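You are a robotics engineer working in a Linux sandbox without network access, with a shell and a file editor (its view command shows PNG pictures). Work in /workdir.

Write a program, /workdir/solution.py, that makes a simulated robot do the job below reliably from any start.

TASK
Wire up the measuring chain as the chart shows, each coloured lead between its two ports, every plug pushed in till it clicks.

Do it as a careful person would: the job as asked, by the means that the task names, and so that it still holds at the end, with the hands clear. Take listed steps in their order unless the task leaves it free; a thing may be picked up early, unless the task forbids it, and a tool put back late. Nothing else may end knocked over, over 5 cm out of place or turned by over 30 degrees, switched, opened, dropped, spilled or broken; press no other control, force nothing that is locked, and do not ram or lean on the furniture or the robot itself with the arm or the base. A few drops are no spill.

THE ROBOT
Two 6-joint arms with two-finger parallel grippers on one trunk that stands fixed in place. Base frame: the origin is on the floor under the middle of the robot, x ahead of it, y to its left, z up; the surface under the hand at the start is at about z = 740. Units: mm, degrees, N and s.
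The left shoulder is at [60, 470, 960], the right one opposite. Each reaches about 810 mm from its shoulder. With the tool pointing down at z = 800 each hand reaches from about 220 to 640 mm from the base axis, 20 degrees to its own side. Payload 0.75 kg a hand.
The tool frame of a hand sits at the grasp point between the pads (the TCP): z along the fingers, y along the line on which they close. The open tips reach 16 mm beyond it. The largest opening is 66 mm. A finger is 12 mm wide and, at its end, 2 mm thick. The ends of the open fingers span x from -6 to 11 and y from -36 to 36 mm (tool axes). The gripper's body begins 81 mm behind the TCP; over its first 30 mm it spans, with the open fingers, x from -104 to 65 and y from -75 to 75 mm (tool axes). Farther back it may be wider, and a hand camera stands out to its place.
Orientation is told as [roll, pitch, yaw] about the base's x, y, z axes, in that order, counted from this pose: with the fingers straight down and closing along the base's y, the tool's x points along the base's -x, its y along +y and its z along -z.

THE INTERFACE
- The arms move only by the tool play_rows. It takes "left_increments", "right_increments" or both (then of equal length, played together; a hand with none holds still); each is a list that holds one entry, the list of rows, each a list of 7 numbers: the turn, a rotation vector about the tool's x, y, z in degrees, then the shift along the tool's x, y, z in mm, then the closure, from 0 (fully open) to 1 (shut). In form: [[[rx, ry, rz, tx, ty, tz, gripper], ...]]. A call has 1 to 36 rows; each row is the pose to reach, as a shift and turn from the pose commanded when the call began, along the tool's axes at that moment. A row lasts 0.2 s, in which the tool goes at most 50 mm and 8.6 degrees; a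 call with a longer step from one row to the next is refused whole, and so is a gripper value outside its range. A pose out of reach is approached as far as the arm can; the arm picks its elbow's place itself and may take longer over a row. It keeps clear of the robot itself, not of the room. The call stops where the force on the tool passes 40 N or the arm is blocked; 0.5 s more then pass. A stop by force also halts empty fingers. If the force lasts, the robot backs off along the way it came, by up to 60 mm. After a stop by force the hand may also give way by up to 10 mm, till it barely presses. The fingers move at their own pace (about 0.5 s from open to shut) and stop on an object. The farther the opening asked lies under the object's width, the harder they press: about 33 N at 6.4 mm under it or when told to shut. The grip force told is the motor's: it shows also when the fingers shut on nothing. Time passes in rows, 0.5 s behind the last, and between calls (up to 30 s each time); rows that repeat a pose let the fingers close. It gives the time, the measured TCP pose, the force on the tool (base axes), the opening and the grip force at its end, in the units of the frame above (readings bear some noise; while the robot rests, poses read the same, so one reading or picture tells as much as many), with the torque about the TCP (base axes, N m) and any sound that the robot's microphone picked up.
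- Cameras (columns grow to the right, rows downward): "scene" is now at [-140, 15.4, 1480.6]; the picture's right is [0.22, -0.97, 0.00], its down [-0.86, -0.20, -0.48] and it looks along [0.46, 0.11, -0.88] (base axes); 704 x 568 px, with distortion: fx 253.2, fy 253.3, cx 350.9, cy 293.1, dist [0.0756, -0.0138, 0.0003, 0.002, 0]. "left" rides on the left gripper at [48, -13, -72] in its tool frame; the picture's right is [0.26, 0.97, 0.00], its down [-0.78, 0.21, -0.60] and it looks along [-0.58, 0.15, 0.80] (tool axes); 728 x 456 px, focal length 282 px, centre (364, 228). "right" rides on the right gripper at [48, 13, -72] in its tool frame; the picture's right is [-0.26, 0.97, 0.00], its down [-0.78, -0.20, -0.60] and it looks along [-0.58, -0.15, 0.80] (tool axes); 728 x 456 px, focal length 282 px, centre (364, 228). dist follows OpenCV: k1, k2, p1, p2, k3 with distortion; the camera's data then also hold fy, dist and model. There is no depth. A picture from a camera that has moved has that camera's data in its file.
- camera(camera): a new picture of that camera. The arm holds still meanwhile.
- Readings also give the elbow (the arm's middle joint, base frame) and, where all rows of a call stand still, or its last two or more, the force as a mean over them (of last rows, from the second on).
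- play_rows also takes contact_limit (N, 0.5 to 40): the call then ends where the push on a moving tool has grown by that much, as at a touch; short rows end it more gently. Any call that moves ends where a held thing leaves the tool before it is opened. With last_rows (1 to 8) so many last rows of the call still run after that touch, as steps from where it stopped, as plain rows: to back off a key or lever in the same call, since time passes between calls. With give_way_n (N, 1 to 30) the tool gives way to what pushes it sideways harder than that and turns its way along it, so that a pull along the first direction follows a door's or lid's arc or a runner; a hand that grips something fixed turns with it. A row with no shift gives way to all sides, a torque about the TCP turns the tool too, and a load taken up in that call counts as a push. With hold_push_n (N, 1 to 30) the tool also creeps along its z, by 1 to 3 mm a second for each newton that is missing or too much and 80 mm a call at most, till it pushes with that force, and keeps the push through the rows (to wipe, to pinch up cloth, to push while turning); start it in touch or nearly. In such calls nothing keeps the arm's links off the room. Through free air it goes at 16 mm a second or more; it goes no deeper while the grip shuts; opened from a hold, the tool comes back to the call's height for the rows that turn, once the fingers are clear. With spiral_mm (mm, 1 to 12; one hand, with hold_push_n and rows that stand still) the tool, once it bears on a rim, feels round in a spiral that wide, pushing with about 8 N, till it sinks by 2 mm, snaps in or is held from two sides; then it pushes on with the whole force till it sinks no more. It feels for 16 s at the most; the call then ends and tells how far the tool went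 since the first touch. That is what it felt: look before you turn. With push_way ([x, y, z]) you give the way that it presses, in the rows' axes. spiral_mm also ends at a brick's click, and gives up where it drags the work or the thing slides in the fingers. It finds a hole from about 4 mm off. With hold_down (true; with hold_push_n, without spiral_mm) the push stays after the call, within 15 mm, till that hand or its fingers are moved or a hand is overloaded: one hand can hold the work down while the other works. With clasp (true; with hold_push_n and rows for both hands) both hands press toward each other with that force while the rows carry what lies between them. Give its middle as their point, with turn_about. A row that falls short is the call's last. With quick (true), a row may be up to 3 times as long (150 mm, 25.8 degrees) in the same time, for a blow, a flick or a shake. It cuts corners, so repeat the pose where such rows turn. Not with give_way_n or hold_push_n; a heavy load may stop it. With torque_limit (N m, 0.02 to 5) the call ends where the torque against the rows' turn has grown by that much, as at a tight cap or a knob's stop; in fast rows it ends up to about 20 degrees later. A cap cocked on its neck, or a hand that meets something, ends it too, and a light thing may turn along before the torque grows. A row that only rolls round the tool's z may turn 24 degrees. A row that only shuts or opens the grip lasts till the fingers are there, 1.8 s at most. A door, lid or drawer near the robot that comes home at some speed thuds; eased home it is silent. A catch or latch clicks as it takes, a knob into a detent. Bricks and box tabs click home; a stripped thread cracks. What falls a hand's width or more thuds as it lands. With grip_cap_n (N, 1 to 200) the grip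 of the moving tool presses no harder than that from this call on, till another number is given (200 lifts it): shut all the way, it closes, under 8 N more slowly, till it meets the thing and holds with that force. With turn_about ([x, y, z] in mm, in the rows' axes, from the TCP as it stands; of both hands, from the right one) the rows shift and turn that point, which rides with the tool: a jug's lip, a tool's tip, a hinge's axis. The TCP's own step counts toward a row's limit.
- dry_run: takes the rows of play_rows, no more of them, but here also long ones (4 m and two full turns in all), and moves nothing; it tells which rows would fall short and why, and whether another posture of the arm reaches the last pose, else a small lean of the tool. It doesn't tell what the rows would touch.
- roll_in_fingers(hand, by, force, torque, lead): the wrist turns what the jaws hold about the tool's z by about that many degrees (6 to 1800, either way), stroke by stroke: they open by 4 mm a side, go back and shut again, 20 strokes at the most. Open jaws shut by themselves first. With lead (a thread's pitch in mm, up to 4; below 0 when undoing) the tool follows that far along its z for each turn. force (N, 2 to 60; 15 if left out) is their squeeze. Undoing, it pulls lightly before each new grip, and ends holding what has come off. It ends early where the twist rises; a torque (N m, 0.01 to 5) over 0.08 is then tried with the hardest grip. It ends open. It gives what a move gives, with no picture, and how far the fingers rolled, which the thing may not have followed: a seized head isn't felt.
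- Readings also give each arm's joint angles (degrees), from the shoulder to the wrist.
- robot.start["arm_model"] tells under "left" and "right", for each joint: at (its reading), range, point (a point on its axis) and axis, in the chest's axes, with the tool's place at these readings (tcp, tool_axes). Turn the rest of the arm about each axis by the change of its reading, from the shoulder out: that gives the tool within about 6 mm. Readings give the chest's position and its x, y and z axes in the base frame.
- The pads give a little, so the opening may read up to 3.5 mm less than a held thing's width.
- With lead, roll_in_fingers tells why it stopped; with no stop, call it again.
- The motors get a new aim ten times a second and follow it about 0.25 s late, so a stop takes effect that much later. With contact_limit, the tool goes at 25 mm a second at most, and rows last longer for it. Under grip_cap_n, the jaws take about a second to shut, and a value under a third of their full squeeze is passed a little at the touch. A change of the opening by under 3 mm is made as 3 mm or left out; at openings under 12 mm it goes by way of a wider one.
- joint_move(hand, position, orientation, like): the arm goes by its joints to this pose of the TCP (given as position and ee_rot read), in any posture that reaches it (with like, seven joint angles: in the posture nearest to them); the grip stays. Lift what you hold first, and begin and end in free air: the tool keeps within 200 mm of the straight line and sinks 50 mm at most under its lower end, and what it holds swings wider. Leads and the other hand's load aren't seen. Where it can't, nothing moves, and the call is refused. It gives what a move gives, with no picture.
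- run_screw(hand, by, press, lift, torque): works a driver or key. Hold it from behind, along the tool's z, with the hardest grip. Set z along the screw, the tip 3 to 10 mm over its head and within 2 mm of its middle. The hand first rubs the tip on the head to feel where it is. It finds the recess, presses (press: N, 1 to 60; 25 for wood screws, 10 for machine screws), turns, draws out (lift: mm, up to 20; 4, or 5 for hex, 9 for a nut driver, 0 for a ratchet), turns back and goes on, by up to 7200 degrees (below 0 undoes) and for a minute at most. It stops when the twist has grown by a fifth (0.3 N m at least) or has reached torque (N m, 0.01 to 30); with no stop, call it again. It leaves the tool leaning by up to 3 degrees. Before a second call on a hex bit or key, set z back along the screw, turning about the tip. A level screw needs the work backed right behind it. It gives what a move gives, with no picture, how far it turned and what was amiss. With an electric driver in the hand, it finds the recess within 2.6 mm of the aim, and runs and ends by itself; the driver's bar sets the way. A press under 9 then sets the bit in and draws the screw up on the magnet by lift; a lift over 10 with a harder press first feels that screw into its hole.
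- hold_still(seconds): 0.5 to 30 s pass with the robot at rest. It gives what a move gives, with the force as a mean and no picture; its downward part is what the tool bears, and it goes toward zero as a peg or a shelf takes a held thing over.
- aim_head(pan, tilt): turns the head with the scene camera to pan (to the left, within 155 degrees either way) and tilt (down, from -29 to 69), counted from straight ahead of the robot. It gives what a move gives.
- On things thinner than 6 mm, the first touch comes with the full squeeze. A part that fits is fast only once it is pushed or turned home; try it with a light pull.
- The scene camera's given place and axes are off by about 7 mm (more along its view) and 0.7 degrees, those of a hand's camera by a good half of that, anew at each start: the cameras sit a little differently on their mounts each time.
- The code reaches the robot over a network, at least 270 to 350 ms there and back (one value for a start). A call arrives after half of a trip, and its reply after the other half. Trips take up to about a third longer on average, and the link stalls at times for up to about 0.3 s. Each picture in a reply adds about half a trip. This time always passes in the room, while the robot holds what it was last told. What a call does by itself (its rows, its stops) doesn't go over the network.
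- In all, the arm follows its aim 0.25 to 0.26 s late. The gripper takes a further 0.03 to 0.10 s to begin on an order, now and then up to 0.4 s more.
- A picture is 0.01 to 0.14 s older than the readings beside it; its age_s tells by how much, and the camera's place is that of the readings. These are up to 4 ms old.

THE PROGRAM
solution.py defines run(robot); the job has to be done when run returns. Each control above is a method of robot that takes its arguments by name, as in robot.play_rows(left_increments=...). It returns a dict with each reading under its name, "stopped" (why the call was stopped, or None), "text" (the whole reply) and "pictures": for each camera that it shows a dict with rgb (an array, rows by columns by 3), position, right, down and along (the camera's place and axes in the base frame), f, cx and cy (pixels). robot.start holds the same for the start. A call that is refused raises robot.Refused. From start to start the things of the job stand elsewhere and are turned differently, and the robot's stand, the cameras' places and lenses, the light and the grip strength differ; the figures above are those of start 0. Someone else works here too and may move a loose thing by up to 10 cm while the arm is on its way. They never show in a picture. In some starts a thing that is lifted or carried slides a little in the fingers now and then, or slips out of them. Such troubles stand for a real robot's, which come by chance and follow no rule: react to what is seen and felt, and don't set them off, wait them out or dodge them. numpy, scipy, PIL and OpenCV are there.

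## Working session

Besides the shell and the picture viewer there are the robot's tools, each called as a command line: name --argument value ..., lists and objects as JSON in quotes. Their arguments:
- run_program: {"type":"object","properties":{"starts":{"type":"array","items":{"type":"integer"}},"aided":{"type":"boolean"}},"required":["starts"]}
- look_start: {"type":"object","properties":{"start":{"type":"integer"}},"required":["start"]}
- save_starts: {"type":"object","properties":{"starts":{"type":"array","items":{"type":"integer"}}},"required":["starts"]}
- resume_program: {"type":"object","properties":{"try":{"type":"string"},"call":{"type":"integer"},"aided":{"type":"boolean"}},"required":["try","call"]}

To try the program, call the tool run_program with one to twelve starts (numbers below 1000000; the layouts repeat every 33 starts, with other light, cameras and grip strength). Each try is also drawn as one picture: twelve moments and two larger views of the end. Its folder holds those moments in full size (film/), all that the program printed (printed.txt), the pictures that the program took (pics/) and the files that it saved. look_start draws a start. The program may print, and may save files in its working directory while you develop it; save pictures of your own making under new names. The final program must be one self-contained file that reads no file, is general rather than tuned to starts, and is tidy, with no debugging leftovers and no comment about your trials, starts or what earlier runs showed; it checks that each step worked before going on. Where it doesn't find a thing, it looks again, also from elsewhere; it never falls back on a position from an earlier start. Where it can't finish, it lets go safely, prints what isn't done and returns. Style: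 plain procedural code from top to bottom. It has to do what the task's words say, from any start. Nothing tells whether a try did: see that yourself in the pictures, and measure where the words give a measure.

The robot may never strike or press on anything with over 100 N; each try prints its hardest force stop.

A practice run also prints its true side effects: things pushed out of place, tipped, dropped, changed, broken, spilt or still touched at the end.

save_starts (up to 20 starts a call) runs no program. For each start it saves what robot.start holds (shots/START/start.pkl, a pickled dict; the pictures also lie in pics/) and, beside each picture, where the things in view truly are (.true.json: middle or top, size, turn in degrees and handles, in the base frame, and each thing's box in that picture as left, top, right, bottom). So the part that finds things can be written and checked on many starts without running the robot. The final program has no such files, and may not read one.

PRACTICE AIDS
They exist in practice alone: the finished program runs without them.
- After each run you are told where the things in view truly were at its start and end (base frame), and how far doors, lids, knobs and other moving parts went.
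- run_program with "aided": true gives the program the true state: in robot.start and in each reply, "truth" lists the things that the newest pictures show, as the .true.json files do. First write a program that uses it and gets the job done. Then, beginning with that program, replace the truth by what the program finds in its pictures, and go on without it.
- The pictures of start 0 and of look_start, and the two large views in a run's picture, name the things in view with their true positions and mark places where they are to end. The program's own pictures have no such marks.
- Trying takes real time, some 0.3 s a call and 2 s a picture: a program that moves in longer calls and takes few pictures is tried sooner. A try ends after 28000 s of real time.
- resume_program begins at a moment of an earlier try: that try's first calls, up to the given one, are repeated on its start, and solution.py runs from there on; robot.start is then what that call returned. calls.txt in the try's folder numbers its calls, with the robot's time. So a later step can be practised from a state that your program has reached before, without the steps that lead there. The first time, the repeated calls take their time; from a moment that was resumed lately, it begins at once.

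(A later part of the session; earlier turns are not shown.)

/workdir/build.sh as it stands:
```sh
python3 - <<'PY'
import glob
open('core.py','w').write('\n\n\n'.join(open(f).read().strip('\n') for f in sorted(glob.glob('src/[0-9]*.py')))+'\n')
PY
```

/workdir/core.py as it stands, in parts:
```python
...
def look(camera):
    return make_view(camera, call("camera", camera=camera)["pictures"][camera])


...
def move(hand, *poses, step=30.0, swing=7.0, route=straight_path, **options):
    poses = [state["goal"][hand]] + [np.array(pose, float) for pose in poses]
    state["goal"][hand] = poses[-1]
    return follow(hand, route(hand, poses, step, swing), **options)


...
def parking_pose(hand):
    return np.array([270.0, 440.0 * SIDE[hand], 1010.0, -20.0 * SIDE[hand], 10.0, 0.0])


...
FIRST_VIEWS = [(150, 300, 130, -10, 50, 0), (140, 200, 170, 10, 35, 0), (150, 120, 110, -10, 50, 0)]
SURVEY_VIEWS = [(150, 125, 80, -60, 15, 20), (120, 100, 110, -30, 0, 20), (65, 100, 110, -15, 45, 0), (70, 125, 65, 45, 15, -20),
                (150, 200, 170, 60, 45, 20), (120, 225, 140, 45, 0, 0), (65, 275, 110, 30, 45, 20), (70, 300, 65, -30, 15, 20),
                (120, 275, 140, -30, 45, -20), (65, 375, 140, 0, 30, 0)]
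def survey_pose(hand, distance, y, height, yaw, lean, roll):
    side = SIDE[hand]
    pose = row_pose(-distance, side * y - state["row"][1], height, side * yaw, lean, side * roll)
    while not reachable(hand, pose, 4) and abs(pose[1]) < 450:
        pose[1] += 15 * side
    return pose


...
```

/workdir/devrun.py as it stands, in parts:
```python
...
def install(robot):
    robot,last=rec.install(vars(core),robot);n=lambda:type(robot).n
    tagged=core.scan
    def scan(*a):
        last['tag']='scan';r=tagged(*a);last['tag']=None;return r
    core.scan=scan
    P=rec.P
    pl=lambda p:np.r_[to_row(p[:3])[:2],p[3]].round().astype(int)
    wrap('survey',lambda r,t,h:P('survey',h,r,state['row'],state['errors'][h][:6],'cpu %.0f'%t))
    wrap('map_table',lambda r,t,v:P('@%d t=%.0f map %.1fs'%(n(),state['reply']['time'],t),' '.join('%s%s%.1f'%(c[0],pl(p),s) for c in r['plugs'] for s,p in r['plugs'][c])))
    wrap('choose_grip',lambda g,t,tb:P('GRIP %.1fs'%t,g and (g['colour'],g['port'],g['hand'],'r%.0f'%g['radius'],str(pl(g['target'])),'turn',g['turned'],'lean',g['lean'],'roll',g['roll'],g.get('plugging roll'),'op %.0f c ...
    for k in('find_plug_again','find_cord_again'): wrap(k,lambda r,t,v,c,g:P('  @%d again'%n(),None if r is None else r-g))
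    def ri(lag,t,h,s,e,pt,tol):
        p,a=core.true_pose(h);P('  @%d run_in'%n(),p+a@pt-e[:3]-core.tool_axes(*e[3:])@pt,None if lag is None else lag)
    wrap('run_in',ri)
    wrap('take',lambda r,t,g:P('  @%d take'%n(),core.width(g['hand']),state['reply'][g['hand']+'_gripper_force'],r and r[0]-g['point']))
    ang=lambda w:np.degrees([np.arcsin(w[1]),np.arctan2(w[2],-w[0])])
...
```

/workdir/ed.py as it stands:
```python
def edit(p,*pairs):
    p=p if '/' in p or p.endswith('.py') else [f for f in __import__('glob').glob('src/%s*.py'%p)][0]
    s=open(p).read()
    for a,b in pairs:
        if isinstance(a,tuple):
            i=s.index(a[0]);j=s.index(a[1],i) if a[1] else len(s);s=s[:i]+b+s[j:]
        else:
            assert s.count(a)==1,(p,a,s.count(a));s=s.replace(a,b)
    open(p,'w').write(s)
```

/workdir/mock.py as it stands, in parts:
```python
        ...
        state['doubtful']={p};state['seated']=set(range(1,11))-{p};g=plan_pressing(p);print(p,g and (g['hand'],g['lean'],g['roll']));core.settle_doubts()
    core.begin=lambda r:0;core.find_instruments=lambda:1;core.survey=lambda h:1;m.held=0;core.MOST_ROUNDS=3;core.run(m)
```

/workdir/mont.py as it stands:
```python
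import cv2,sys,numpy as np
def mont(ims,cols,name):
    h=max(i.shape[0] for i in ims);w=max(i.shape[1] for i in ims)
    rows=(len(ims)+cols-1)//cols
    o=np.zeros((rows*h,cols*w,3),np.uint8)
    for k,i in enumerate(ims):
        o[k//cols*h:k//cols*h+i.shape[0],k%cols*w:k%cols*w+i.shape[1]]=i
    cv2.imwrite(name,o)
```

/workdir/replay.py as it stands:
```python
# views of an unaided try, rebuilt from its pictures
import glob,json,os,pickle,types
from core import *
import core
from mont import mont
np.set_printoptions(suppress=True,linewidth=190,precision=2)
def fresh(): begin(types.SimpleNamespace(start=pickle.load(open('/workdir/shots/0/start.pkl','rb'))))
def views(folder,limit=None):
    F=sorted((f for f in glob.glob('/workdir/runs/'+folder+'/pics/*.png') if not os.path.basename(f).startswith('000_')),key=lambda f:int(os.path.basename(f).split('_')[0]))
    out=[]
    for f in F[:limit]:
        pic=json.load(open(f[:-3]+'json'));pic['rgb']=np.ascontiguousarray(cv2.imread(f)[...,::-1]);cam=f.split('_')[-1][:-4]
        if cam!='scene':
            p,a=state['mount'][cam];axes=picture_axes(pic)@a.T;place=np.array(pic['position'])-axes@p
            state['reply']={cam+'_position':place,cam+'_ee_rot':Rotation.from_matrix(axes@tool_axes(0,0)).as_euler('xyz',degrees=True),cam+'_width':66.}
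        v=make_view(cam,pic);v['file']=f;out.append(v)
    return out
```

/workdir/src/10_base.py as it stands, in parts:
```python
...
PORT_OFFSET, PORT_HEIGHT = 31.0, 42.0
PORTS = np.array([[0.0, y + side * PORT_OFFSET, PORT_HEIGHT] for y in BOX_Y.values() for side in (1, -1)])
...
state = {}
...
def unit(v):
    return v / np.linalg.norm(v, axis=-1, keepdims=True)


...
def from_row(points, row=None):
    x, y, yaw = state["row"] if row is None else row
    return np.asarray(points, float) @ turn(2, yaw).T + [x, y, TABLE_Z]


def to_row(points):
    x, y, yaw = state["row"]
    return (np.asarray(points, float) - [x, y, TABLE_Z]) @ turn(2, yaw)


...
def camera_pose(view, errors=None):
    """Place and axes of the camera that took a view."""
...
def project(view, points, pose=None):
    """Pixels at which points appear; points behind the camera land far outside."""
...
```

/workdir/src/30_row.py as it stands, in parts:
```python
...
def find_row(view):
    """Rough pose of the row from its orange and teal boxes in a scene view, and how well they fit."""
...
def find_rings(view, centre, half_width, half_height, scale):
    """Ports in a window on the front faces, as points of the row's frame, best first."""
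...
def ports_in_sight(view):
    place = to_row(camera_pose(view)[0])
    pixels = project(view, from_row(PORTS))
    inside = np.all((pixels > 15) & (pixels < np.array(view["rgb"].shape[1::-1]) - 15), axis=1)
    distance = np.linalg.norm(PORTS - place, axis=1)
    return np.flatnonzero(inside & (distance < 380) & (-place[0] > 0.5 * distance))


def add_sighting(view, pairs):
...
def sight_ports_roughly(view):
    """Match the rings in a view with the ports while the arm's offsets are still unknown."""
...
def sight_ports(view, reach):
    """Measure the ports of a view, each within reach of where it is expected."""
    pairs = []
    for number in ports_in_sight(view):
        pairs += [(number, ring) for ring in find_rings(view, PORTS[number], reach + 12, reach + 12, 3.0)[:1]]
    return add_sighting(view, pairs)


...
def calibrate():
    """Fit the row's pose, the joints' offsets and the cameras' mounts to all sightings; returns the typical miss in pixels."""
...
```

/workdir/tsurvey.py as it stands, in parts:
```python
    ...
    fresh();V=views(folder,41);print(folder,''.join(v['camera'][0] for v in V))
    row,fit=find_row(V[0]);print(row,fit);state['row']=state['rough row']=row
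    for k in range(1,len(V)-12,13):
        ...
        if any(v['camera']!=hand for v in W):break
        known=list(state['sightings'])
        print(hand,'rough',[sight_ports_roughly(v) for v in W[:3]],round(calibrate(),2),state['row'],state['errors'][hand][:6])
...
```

```bash
cd /workdir && cat > /tmp/a.py <<'EOF'
import sys;sys.path.insert(0,'/workdir')
from replay import *
ims=[]
for folder,idx in (('029_start1009',(1,2,3)),('029_start1018',(14,15,16))):
    fresh();V=views(folder,41);row,fit=find_row(V[0]);state['row']=state['rough row']=row
    for i in idx:
        v=V[i];im=v['rgb'][...,::-1].copy()
        for p in project(v,from_row(PORTS)):cv2.circle(im,tuple(p.round().astype(int).tolist()),4,(0,0,255),1)
        ahead=np.array([0,to_row(camera_pose(v)[0])[1],PORT_HEIGHT]);R=np.array(find_rings(v,ahead,260,80,2.)[:12]);print(R[:,1:].round().tolist())
        for p in project(v,from_row(R)):cv2.circle(im,tuple(p.round().astype(int).tolist()),9,(0,255,0),1)
        n=sight_ports_roughly(v)
        if n:
            s=state['sightings'][-1]
            for k,p in zip(s['ports'],s['pixels']):cv2.putText(im,str(k),tuple((p+[8,-8]).round().astype(int).tolist()),0,.5,(0,255,255),1)
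        ims.append(im)
mont([ims[k] for k in (0,3,1,4,2,5)],2,'/workdir/v/a.png')
EOF
python3 /tmp/a.py
```

```text
[[218.0, 46.0], [148.0, 36.0], [298.0, 57.0], [355.0, 65.0], [240.0, 69.0], [221.0, 77.0]]
[[95.0, 44.0], [175.0, 59.0], [233.0, 70.0], [25.0, 31.0], [344.0, 92.0], [298.0, 81.0], [54.0, 69.0], [121.0, 17.0], [117.0, 67.0]]
[[157.0, 61.0], [8.0, 43.0], [213.0, 68.0], [78.0, 51.0], [324.0, 81.0], [-15.0, 4.0], [103.0, 22.0], [87.0, 86.0], [-58.0, -2.0], [277.0, 76.0], [-21.0, 61.0], [100.0, 74.0]]
[[-302.0, 37.0], [-362.0, 46.0], [-47.0, -3.0], [-220.0, 25.0], [-147.0, 13.0], [-5.0, 39.0], [-21.0, 18.0], [-143.0, 37.0], [-19.0, 41.0], [-122.0, 48.0], [-185.0, 56.0], [-33.0, 43.0]]
[[-152.0, 51.0], [-72.0, 39.0], [-2.0, 28.0], [-209.0, 60.0], [-97.0, 8.0], [92.0, 38.0], [-216.0, 93.0], [-275.0, 69.0], [-52.0, 58.0], [27.0, 53.0], [-148.0, 85.0], [1.0, 51.0]]
[[-152.0, 49.0], [89.0, 19.0], [172.0, 9.0], [-74.0, 39.0], [-209.0, 56.0], [-274.0, 64.0], [-6.0, 31.0], [128.0, 53.0], [190.0, 48.0], [57.0, -17.0], [113.0, 39.0], [62.0, 46.0]]
```

View /workdir/v/a.png

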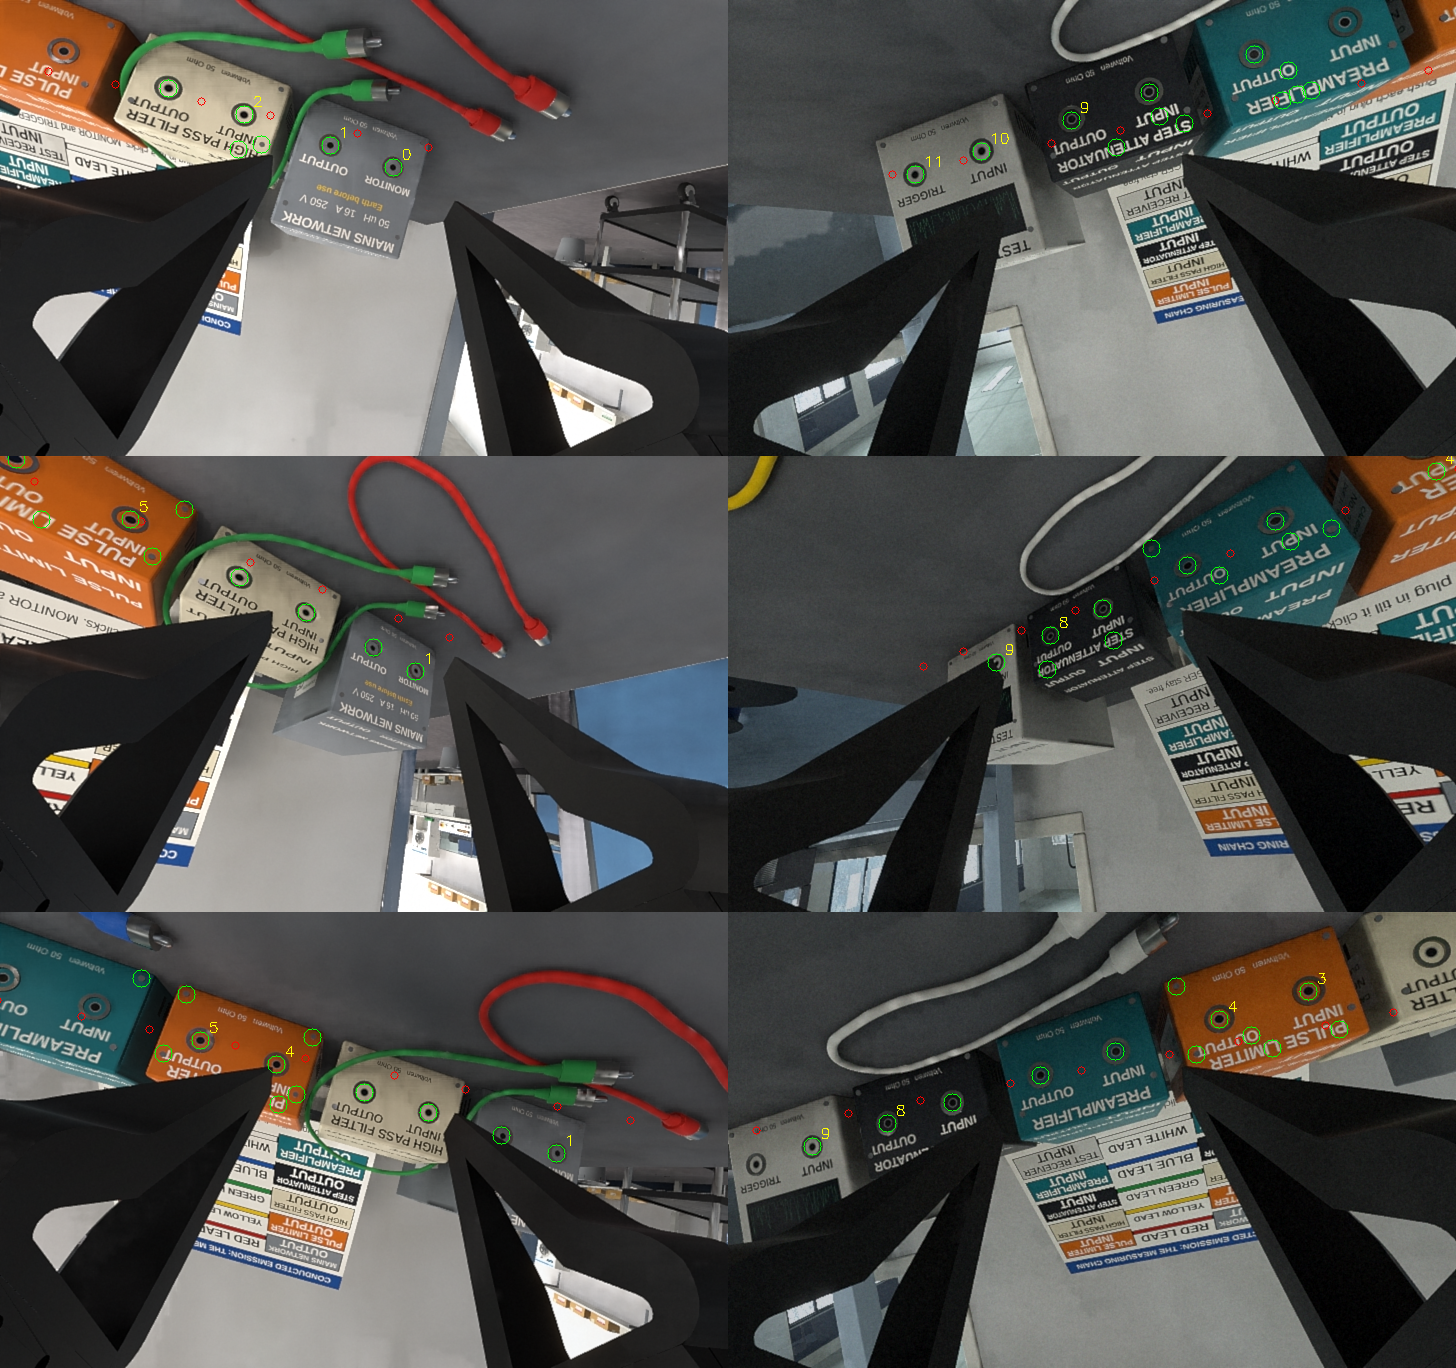

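```bash
cd /workdir && cat > /tmp/e.py <<'EOF'
import sys; sys.path.insert(0,'/workdir')
from ed import edit
edit('30',
(('def sight_ports_roughly','def sight_ports(view'),'''# How far off the row's pose and the errors of an arm (see corrected) usually are.
ROW_SPREAD = np.array([12.0, 12.0, 2.0])
ERROR_SPREAD = np.array([1.2, 0.6, 0.6, 3.5, 1.5, 3.5, 2.0, 2.0, 2.0, 0.3, 0.3, 0.3, 3.0, 3.0, 3.0])


def port_bearings(view, offsets):
    """The directions in which a view would show the ports, if the row and the arm were off by these offsets."""
    place, axes = camera_pose(view, offsets[3:])
    return (unit(from_row(PORTS, state["row"] + offsets[:3]) - place) @ axes)[:, :2]


def sight_ports_roughly(views):
    """Match the rings in views of one hand with the ports, in the way that one set of offsets explains best.

    Each guess is a score, the offsets, their covariance and the pairs so far; a ring may also be no port at all."""
    spread = np.concatenate([ROW_SPREAD, 1.3 * ERROR_SPREAD])
    guesses = [(0.0, 0 * spread, np.diag(spread ** 2), [])]
    for number, view in enumerate(views):
        place, axes = camera_pose(view)
        slopes = np.dstack([port_bearings(view, step) - port_bearings(view, -step) for step in np.eye(len(spread)) / 2])
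        for ring in find_rings(view, np.array([0, to_row(place)[1], PORT_HEIGHT]), 260, 80, 2.0)[:12]:
            bearing = (unit(from_row(ring) - place) @ axes)[:2]
            for score, offsets, doubt, pairs in list(guesses):
                misses = bearing - port_bearings(view, offsets)
                weights = np.linalg.inv(slopes @ doubt @ slopes.transpose(0, 2, 1) + 0.007 ** 2 * np.eye(2))
                gains = (np.log(np.linalg.det(weights)) - np.einsum("pi,pij,pj->p", misses, weights, misses)) / 2 - 4.5
                for port in set(np.flatnonzero(gains > -5)) - {port for other, port, _ in pairs if other == number}:
                    pull = doubt @ slopes[port].T @ weights[port]
                    guesses.append((score + gains[port], offsets + pull @ misses[port], doubt - pull @ slopes[port] @ doubt,
                                    pairs + [(number, port, ring)]))
            guesses = sorted(guesses, key=lambda guess: -guess[0])[:150]
    _, offsets, _, pairs = guesses[0]
    state["errors"][views[0]["camera"]] = offsets[3:]
    return sum(add_sighting(view, [pair[1:] for pair in pairs if pair[0] == number]) for number, view in enumerate(views))


'''),
('ERROR_SPREAD = np.array([1.2, 0.6, 0.6, 3.5, 1.5, 3.5, 2.0, 2.0, 2.0, 0.3, 0.3, 0.3, 3.0, 3.0, 3.0])\n\n\ndef calibrate','def calibrate'),
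('/ [12, 12, 2],','/ ROW_SPREAD,'),
)
EOF
python3 /tmp/e.py; sh build.sh
cat > tsurvey.py <<'EOF'
import sys,time
from replay import *
from multiprocessing import Pool
cv2.setNumThreads(1)
def one(a):
    folder,seed=a;rng=np.random.default_rng(seed)
    fresh();V=views(folder,41);out=[]
    if len(V)<14 or V[0]['camera']!='scene':return []
    row,fit=find_row(V[0]);state['row']=state['rough row']=row+(seed>0)*rng.normal(size=3)*[7,7,1]
    for k in (1,14):
        W=V[k:k+13]
        if len(W)<13 or any(v['camera']!=W[0]['camera'] for v in W) or (k==14 and W[0]['camera']=='left'):break
        hand=W[0]['camera'];fake=(seed>0)*rng.normal(size=6)*ERROR_SPREAD[:6]
        for v in W:v['joints']=v['joints']-fake
        known=list(state['sightings']);t=time.process_time()
        n=sight_ports_roughly(W[:3]);t=time.process_time()-t;m0=calibrate()
        for v in W[3:]: sight_ports(v,12);calibrate()
        state['sightings']=known
        c=sum(sight_ports(v,3) for v in W);m=calibrate()
        out.append((folder,seed,hand,n,round(m0,2),c,sum(len(ports_in_sight(v)) for v in W),round(m,2),round(t,1),state['errors'][hand][:6]-fake,fake,state['row']-row))
    return out
if __name__=='__main__':
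    seeds=eval(sys.argv[1]);F=[os.path.basename(f) for p in sys.argv[2:] for f in sorted(glob.glob('runs/'+p))]
    with Pool(os.cpu_count()) as P:R=sum(P.map(one,[(f,s and s*1000+i) for i,f in enumerate(F) for s in seeds],1),[])
    R.sort(key=lambda r:r[5]/r[6])
    for r in R[:10]:print(*r)
    print(len(R),np.percentile([[r[3],r[4],r[5],r[5]/r[6],r[7],r[8]] for r in R],[0,5,50,95,100],axis=0))
    print('errors sd',np.std([r[9] for r in R],axis=0),np.abs([r[9] for r in R]).max(axis=0),'row',np.mean([r[11] for r in R],axis=0),np.std([r[11] for r in R],axis=0))
EOF
nproc; OMP_NUM_THREADS=1 OPENBLAS_NUM_THREADS=1 python3 tsurvey.py '[0]' '029_*'
```

```text
2
029_start1018 0 right 17 0.27 1 63 0.28 0.9 [-4.49  0.52  0.54  2.98  3.21  8.58] [-0. -0.  0. -0. -0. -0.] [1.51 1.29 0.13]
029_start1009 0 left 16 0.44 2 56 0.07 0.6 [  0.85  -0.41  -0.55 -12.04  -0.95  -5.18] [ 0. -0.  0.  0.  0. -0.] [  1.23 -10.91  -0.08]
029_start1020 0 left 16 0.3 3 62 0.07 0.7 [-0.52  0.01 -0.09 -1.36  0.88 -2.01] [ 0. -0.  0.  0.  0. -0.] [-1.85 13.69 -0.63]
029_start990 0 left 19 0.14 5 67 0.18 0.8 [-1.27  0.19  0.4   4.52  1.52  2.56] [ 0. -0.  0.  0.  0. -0.] [ 9.94  9.38 -0.34]
029_start1020 0 right 19 0.19 6 66 2.91 0.8 [ 3.09 -0.04  0.41 -3.16  1.19 -6.71] [-0. -0.  0. -0. -0. -0.] [-7.04 22.68 -3.33]
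029_start1021 0 left 12 0.31 5 51 0.2 0.6 [ 0.99 -0.66  0.09 -3.04  2.67  1.3 ] [ 0. -0.  0.  0.  0. -0.] [ 0.01 -6.97 -1.47]
029_start1013 0 right 19 0.16 8 68 0.28 0.8 [-1.03 -0.45  0.53  4.89 -4.04  6.53] [-0. -0.  0. -0. -0. -0.] [20.17  5.82  0.65]
029_start1019 0 right 18 0.21 10 66 0.26 0.8 [ 1.68  0.51  1.7  -4.    3.29 10.72] [-0. -0.  0. -0. -0. -0.] [-7.61 -6.1  -0.69]
029_start1013 0 left 18 0.12 10 65 0.09 0.6 [-0.73  0.12  0.47  0.2  -2.16 -0.8 ] [ 0. -0.  0.  0.  0. -0.] [10.14  1.08 -0.64]
029_start1015 0 right 19 0.18 12 68 0.19 0.9 [ 0.57  0.54 -0.06 -3.78  2.69  1.56] [-0. -0.  0. -0. -0. -0.] [-9.76  0.35 -0.67]
23 [[12.    0.07  1.    0.02  0.07  0.5 ]
 [15.1   0.12  2.1   0.04  0.07  0.6 ]
 [18.    0.18 15.    0.23  0.22  0.7 ]
 [20.    0.31 61.9   0.91  0.28  0.89]
 [20.    0.44 63.    0.91  2.91  0.9 ]]
errors sd [1.33 0.34 0.45 3.3  1.68 3.85] [ 4.49  0.66  1.7  12.04  4.04 10.72] row [ 1.26  2.76 -0.42] [7.05 7.58 0.74]
```

```bash
cd /workdir && cat > /tmp/e.py <<'EOF'
import sys; sys.path.insert(0,'/workdir')
from ed import edit
edit('30',
('''    state["errors"][views[0]["camera"]] = offsets[3:]
    return sum(add_sighting(view, [pair[1:] for pair in pairs if pair[0] == number]) for number, view in enumerate(views))
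''','''    for number, view in enumerate(views):
        add_sighting(view, [pair[1:] for pair in pairs if pair[0] == number])
    state["row"], state["errors"][views[0]["camera"]] = state["row"] + offsets[:3], offsets[3:]
    return len(pairs)
'''))
EOF
python3 /tmp/e.py; sh build.sh; export OMP_NUM_THREADS=1 OPENBLAS_NUM_THREADS=1; time python3 tsurvey.py '[0]' '029_*' '028_*'
```

```text
029_start1009 0 left 16 0.41 45 54 0.27 0.7 [ 1.3  -0.47  0.59 -5.15 -0.45 -3.2 ] [ 0. -0.  0.  0.  0. -0.] [-7.68  7.52 -3.47]
028_start20 0 right 15 0.16 60 72 0.22 0.8 [ 0.04 -0.01 -0.12  1.84 -0.35  2.09] [-0. -0.  0. -0. -0. -0.] [-17.72   4.32  -2.4 ]
029_start1021 0 left 12 0.23 44 52 0.33 0.6 [ 1.07 -0.02  0.72 -3.35  1.5  -0.12] [ 0. -0.  0.  0.  0. -0.] [-5.49 -7.81  0.05]
028_start8 0 left 13 0.16 43 50 0.18 0.7 [ 0.36 -0.06  0.09 -1.13  0.72  1.14] [ 0. -0.  0.  0.  0. -0.] [-2.28 -1.51 -0.01]
029_start1013 0 left 18 0.11 56 65 0.16 0.6 [-0.72  0.22  0.51  0.2  -2.19 -0.89] [ 0. -0.  0.  0.  0. -0.] [ 9.71  1.66 -0.69]
028_start12 0 right 17 0.4 56 65 0.38 0.7 [ 0.57  0.07 -0.19  1.16 -1.48  5.23] [-0. -0.  0. -0. -0. -0.] [-1.84 20.95 -1.94]
028_start14 0 left 18 0.14 51 59 0.26 0.6 [-0.61  0.25 -0.3   4.36 -0.51 -4.62] [ 0. -0.  0.  0.  0. -0.] [14.99 -0.32 -2.18]
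029_start1018 0 left 15 0.11 49 56 0.28 0.6 [ 0.52  0.06 -0.43 -2.12 -1.17  3.74] [ 0. -0.  0.  0.  0. -0.] [-0.87 -3.96 -0.26]
028_start18 0 left 18 0.09 50 57 0.22 0.6 [-1.03  0.19  0.09  2.76 -2.16  1.11] [ 0. -0.  0.  0.  0. -0.] [ 6.5   6.4  -0.23]
029_start1016 0 left 16 0.13 51 58 0.22 0.6 [ 0.18 -0.16  0.04 -0.41 -0.09  1.75] [ 0. -0.  0.  0.  0. -0.] [-2.2   0.58 -0.03]
47 [[12.    0.07 43.    0.83  0.16  0.5 ]
 [14.3   0.09 46.2   0.85  0.17  0.6 ]
 [18.    0.18 60.    0.9   0.24  0.7 ]
 [20.    0.34 64.7   0.93  0.39  0.8 ]
 [21.    0.41 67.    0.94  0.5   0.9 ]]
errors sd [0.67 0.35 0.26 2.23 1.41 2.53] [1.69 0.86 0.72 5.15 3.15 5.9 ] row [-0.48  2.96 -0.67] [8.95 7.36 1.17]
real	2m32.301s
user	4m48.767s
sys	0m2.407s
```

```bash
cd /workdir && export OMP_NUM_THREADS=1 OPENBLAS_NUM_THREADS=1; time python3 tsurvey.py '[1,2,3]' '029_*' '028_*'
```

```text
029_start1009 1001 left 16 0.26 45 54 0.27 0.7 [ 0.8  -0.46  0.58 -5.15 -0.46 -3.2 ] [ 1.45 -0.91 -0.22  0.31 -1.01 -1.09] [-11.41   3.58  -3.97]
029_start1009 2001 left 12 0.28 45 54 0.26 0.5 [ 1.83 -0.49  0.6  -5.15 -0.45 -3.18] [-1.42  0.43 -0.76 -5.55 -0.95 -3.11] [-3.17 11.27 -2.93]
029_start1009 3001 left 12 0.43 45 54 0.26 0.6 [ 0.25 -0.47  0.59 -5.15 -0.45 -3.22] [ 2.37 -0.49 -0.51 -7.63 -1.12  1.73] [-16.2   -1.45  -4.52]
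028_start20 1020 right 17 0.18 60 72 0.22 0.7 [ 0.03 -0.   -0.12  1.84 -0.35  2.14] [ 0.41 -0.54 -0.13 -4.16  2.77 -7.05] [-17.41   4.2   -2.41]
028_start20 2020 right 16 0.17 60 72 0.22 0.7 [ 0.08  0.   -0.12  1.84 -0.35  2.09] [ 1.31 -0.34  0.35  1.35  0.67  0.3 ] [-17.36   4.69  -2.35]
028_start20 3020 right 15 0.16 60 72 0.21 0.7 [ 0.04 -0.01 -0.12  1.84 -0.35  2.1 ] [ 0.03 -0.23 -0.17 -1.6   2.05 -0.89] [-18.02   4.53  -2.4 ]
029_start1021 1009 left 11 0.27 44 52 0.33 0.5 [ 1.56 -0.02  0.72 -3.35  1.5  -0.11] [-0.09  0.41  0.69  2.73  3.56 -1.35] [-0.37 -4.27  0.54]
029_start1021 2009 left 11 0.28 44 52 0.35 0.5 [ 1.49 -0.01  0.71 -3.35  1.5  -0.07] [-0.75 -0.76  0.28 -1.3   0.55 -7.26] [-0.92 -5.96  0.47]
029_start1021 3009 left 13 0.22 44 52 0.33 0.5 [ 1.49 -0.02  0.72 -3.35  1.5  -0.17] [-0.67  0.31  0.73  1.91  1.62  6.02] [-0.91 -5.42  0.47]
028_start8 1022 left 12 0.17 43 50 0.19 0.5 [ 0.44 -0.05  0.09 -1.12  0.72  1.14] [-0.19 -0.22  0.43 -2.39  0.17 -0.48] [-1.47 -1.32  0.07]
141 [[11.    0.07 43.    0.83  0.15  0.4 ]
 [13.    0.1  45.    0.85  0.17  0.5 ]
 [18.    0.19 60.    0.9   0.24  0.6 ]
 [21.    0.31 65.    0.93  0.38  0.7 ]
 [22.    0.43 67.    0.94  0.49  0.9 ]]
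errors sd [0.81 0.35 0.26 2.23 1.41 2.53] [2.06 0.87 0.72 5.15 3.15 5.92] row [-0.29  3.14 -0.65] [9.65 7.67 1.27]
real	6m39.087s
user	13m3.119s
sys	0m4.786s
```

```bash
cd /workdir && cat > /tmp/e.py <<'EOF'
import sys; sys.path.insert(0,'/workdir')
from ed import edit
edit('35',
(('def survey(hand)',None),'''def survey(hand, aside):
    """Learn where this hand and its camera truly are from pictures of the ports; tells whether that worked."""
    row, errors, known = state["row"], dict(state["errors"]), list(state["sightings"])
    views = []
    for distance, y, *rest in FIRST_VIEWS:
        move(hand, survey_pose(hand, distance, y + aside, *rest), route=joint_path, rest=3)
        views.append(look(hand))
    worked = sight_ports_roughly(views) >= 7 and calibrate() < 1.0
    if worked:
        for numbers in SURVEY_VIEWS:
            move(hand, survey_pose(hand, *numbers), route=joint_path, rest=3)
            views.append(look(hand))
            sight_ports(views[-1], 12)
            calibrate()
        state["sightings"] = list(known)
        found = sum(sight_ports(view, 3) for view in views)
        worked = found > 0.55 * sum(len(ports_in_sight(view)) for view in views) and calibrate() < 0.8
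    if not worked:
        state.update(row=row, errors=errors, sightings=known)
    move(hand, parking_pose(hand), route=joint_path)
    return worked
'''))
edit('70',('if not (survey(hand) or survey(hand)):','if not any(survey(hand, aside) for aside in (0, 40, -30)):'))
EOF
python3 /tmp/e.py; sh build.sh; sed -i "s/wrap('survey',lambda r,t,h:/wrap('survey',lambda r,t,h,a:/" devrun.py; sed -i 's/core.survey=lambda h:1/core.survey=lambda h,a:1/' mock.py; python3 lint.py core.py; for s in 990 1016 1021; do echo $s; grep -v "play_rows$\|camera$" runs/029_start$s/calls.txt | head; done; cat tr.py; cat devsol.py
```

```text
unused run
undefined set()
state keys {'presses': 6, 'clicked': 5, 'mount': 2, 'grey': 2, 'row': 17, 'failures': 4, 'rough row': 2, 'closure': 3, 'errors': 8, 'goal': 13, 'robot': 2, 'aim': 7, 'clicks': 5, 'meant': 4, 'tugged': 4, 'reply': 5, 'seated': 12, 'sightings': 4, 'doubtful': 10}
1680 lines; over 120/140/150: [48, 0, 0] 130
blank runs []
990
3 7.8 s aim_head
1016
3 7.9 s aim_head
542 1230.1 s joint_move
566 1280.1 s joint_move
1021
3 7.7 s aim_head
import sys,re
for f in sys.argv[1:]:
    print('==',f);line='';last=''
    for l in open('runs/%s/trace.txt'%f):
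        l=l.rstrip()
        if m:=re.match(r'@(\d+) t=(\d+) map',l): last=m[1]
        elif l.startswith('GRIP'):
            if '(' not in l: print('@'+last,'None');continue
            g=eval(l[l.index('('):]);sq=lambda s:','.join(s.strip('[]').split())
            line='@%s %s%d %s %s(%s)'%(last,g[0][0],g[1],g[2][0].upper(),'P' if g[3]=='r7' else 'C',sq(g[4]))+(' t%d'%g[6] if g[6] else '')+' l%d'%g[8]+(' r%d'%g[10] if g[10] else '')+' $'+g[12].split()[-1]+(' %s>(%s)'%(g[13][0] or '',sq(g[13][1])) if g[13] else '')
        elif 'again None' in l: line+=' UNSEEN'
        elif m:=re.match(r'  @\d+ take (\S+) \S+ (.*)',l):
            if m[2]=='None' or float(m[1])<12: line+=' w'+m[1]+'!'*(m[2]=='None')
        elif 'refit None' in l: line+=' NOFIT'
        elif m:=re.match(r'  @\d+ push (\w+) (\d+)',l): line+=' p%s%s'%(m[2],'' if m[1]=='True' else 'X')
        elif m:=re.match(r'  @\d+ caught (\w+)',l): line+=' caught'+m[1][0]
        elif l.startswith('   #'):
            line+=' #'+l.split()[1]+('FORCE' if 'limit' in l else 'blk' if 'blocked' in l else 'left' if 'left the' in l else 'reach' if 'reach' in l else l[l.index('['):][:40])
        elif l.startswith('  inport'): line+=l
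        elif l.startswith('  ->'): print(line,{'seated':'ok','shifted':'sh','failed':'FAIL'}.get(l.split()[1],l[4:]));line=''
    print(line)
import sys; sys.path.insert(0,'/workdir')
import devrun,core
def run(robot):
    core.run(devrun.install(robot))
```

look_start --start 1009

```text
time: 0.0
left_position: [329.1, 129.9, 1011.2]
left_ee_rot: [0.9, 0.8, -0.2]
left_force: [0.3, 0.4, 0.7]
left_wrist_torque: [0.01, 0.01, 0.04]
left_width: 65.9
left_gripper_force: 0.0
left_joint angles: [51.6, 15.7, 0.0, 78.4, 0.0, 87.1, 51.4]
left_elbow: [146.0, 361.0, 1233.0]
right_position: [318.3, -153.1, 1021.0]
right_ee_rot: [-0.8, 0.7, 0.3]
right_force: [0.5, -0.7, -0.5]
right_wrist_torque: [-0.01, 0.01, 0.0]
right_width: 65.9
right_gripper_force: 0.0
right_joint angles: [50.8, 10.5, 0.0, 83.9, 0.1, 86.6, 50.5]
right_elbow: [132.1, -381.9, 1244.0]
chest position: [-0.0, 0.0, 960.1]
chest axes: [[1.0, 0.0, 0.0], [0.0, 1.0, 0.0], [0.0, 0.0, 1.0]]
head pan, tilt: [-0.8, 54.5]
pictures: runs/030_start1009/pics/000_scene.png, runs/030_start1009/pics/000_right.png, runs/030_start1009/pics/000_left.png
```

```bash
cd /workdir && python3 - <<'EOF'
import cv2
from mont import mont
P='runs/029_start1009/pics/'
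a=cv2.imread(P+'005_scene.png');a=cv2.resize(a[170:398,170:534],(728,456),interpolation=cv2.INTER_CUBIC)
mont([a]+[cv2.imread(P+n+'_left.png')[::-1,::-1] for n in ('023','026','029','031','034')],2,'v/a.png')
EOF
```

```text
(no output)
```

View /workdir/v/a.png

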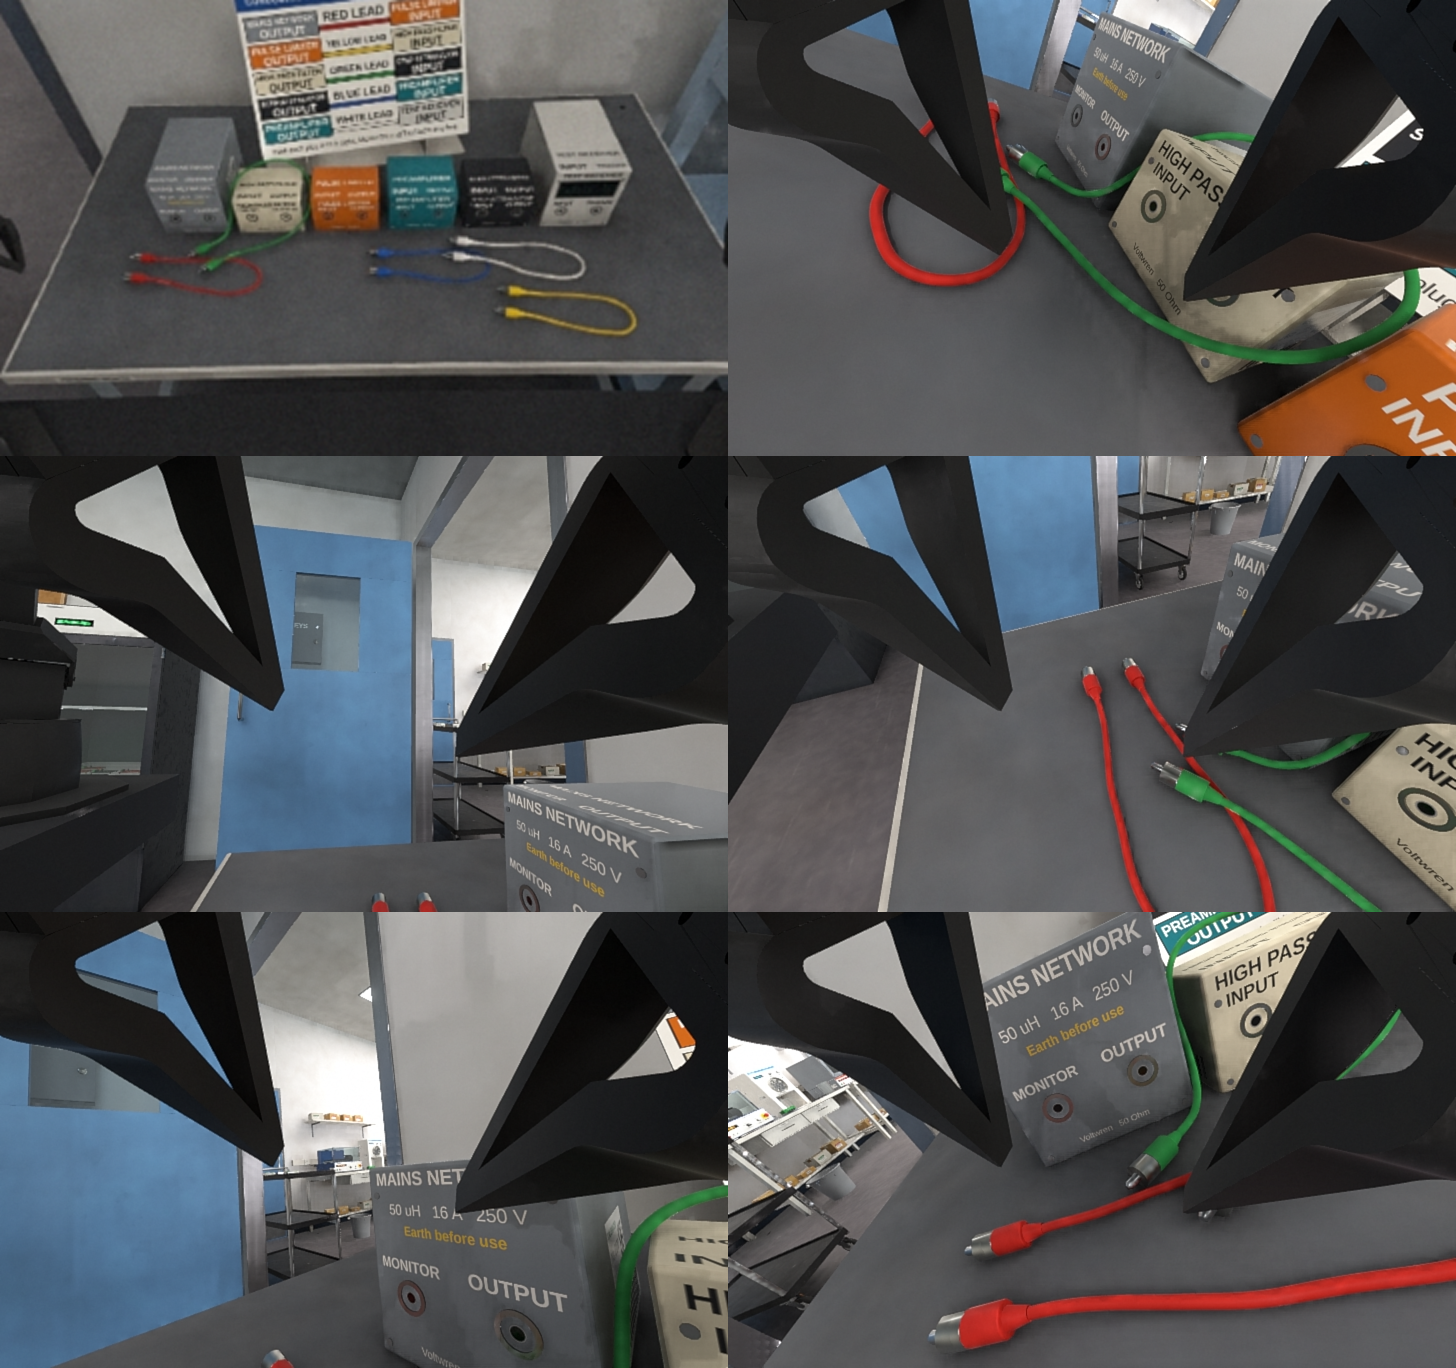

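```bash
cd /workdir && sh build.sh && cp core.py final_candidate.py && cp devsol.py solution.py
```

```text
(no output)
```

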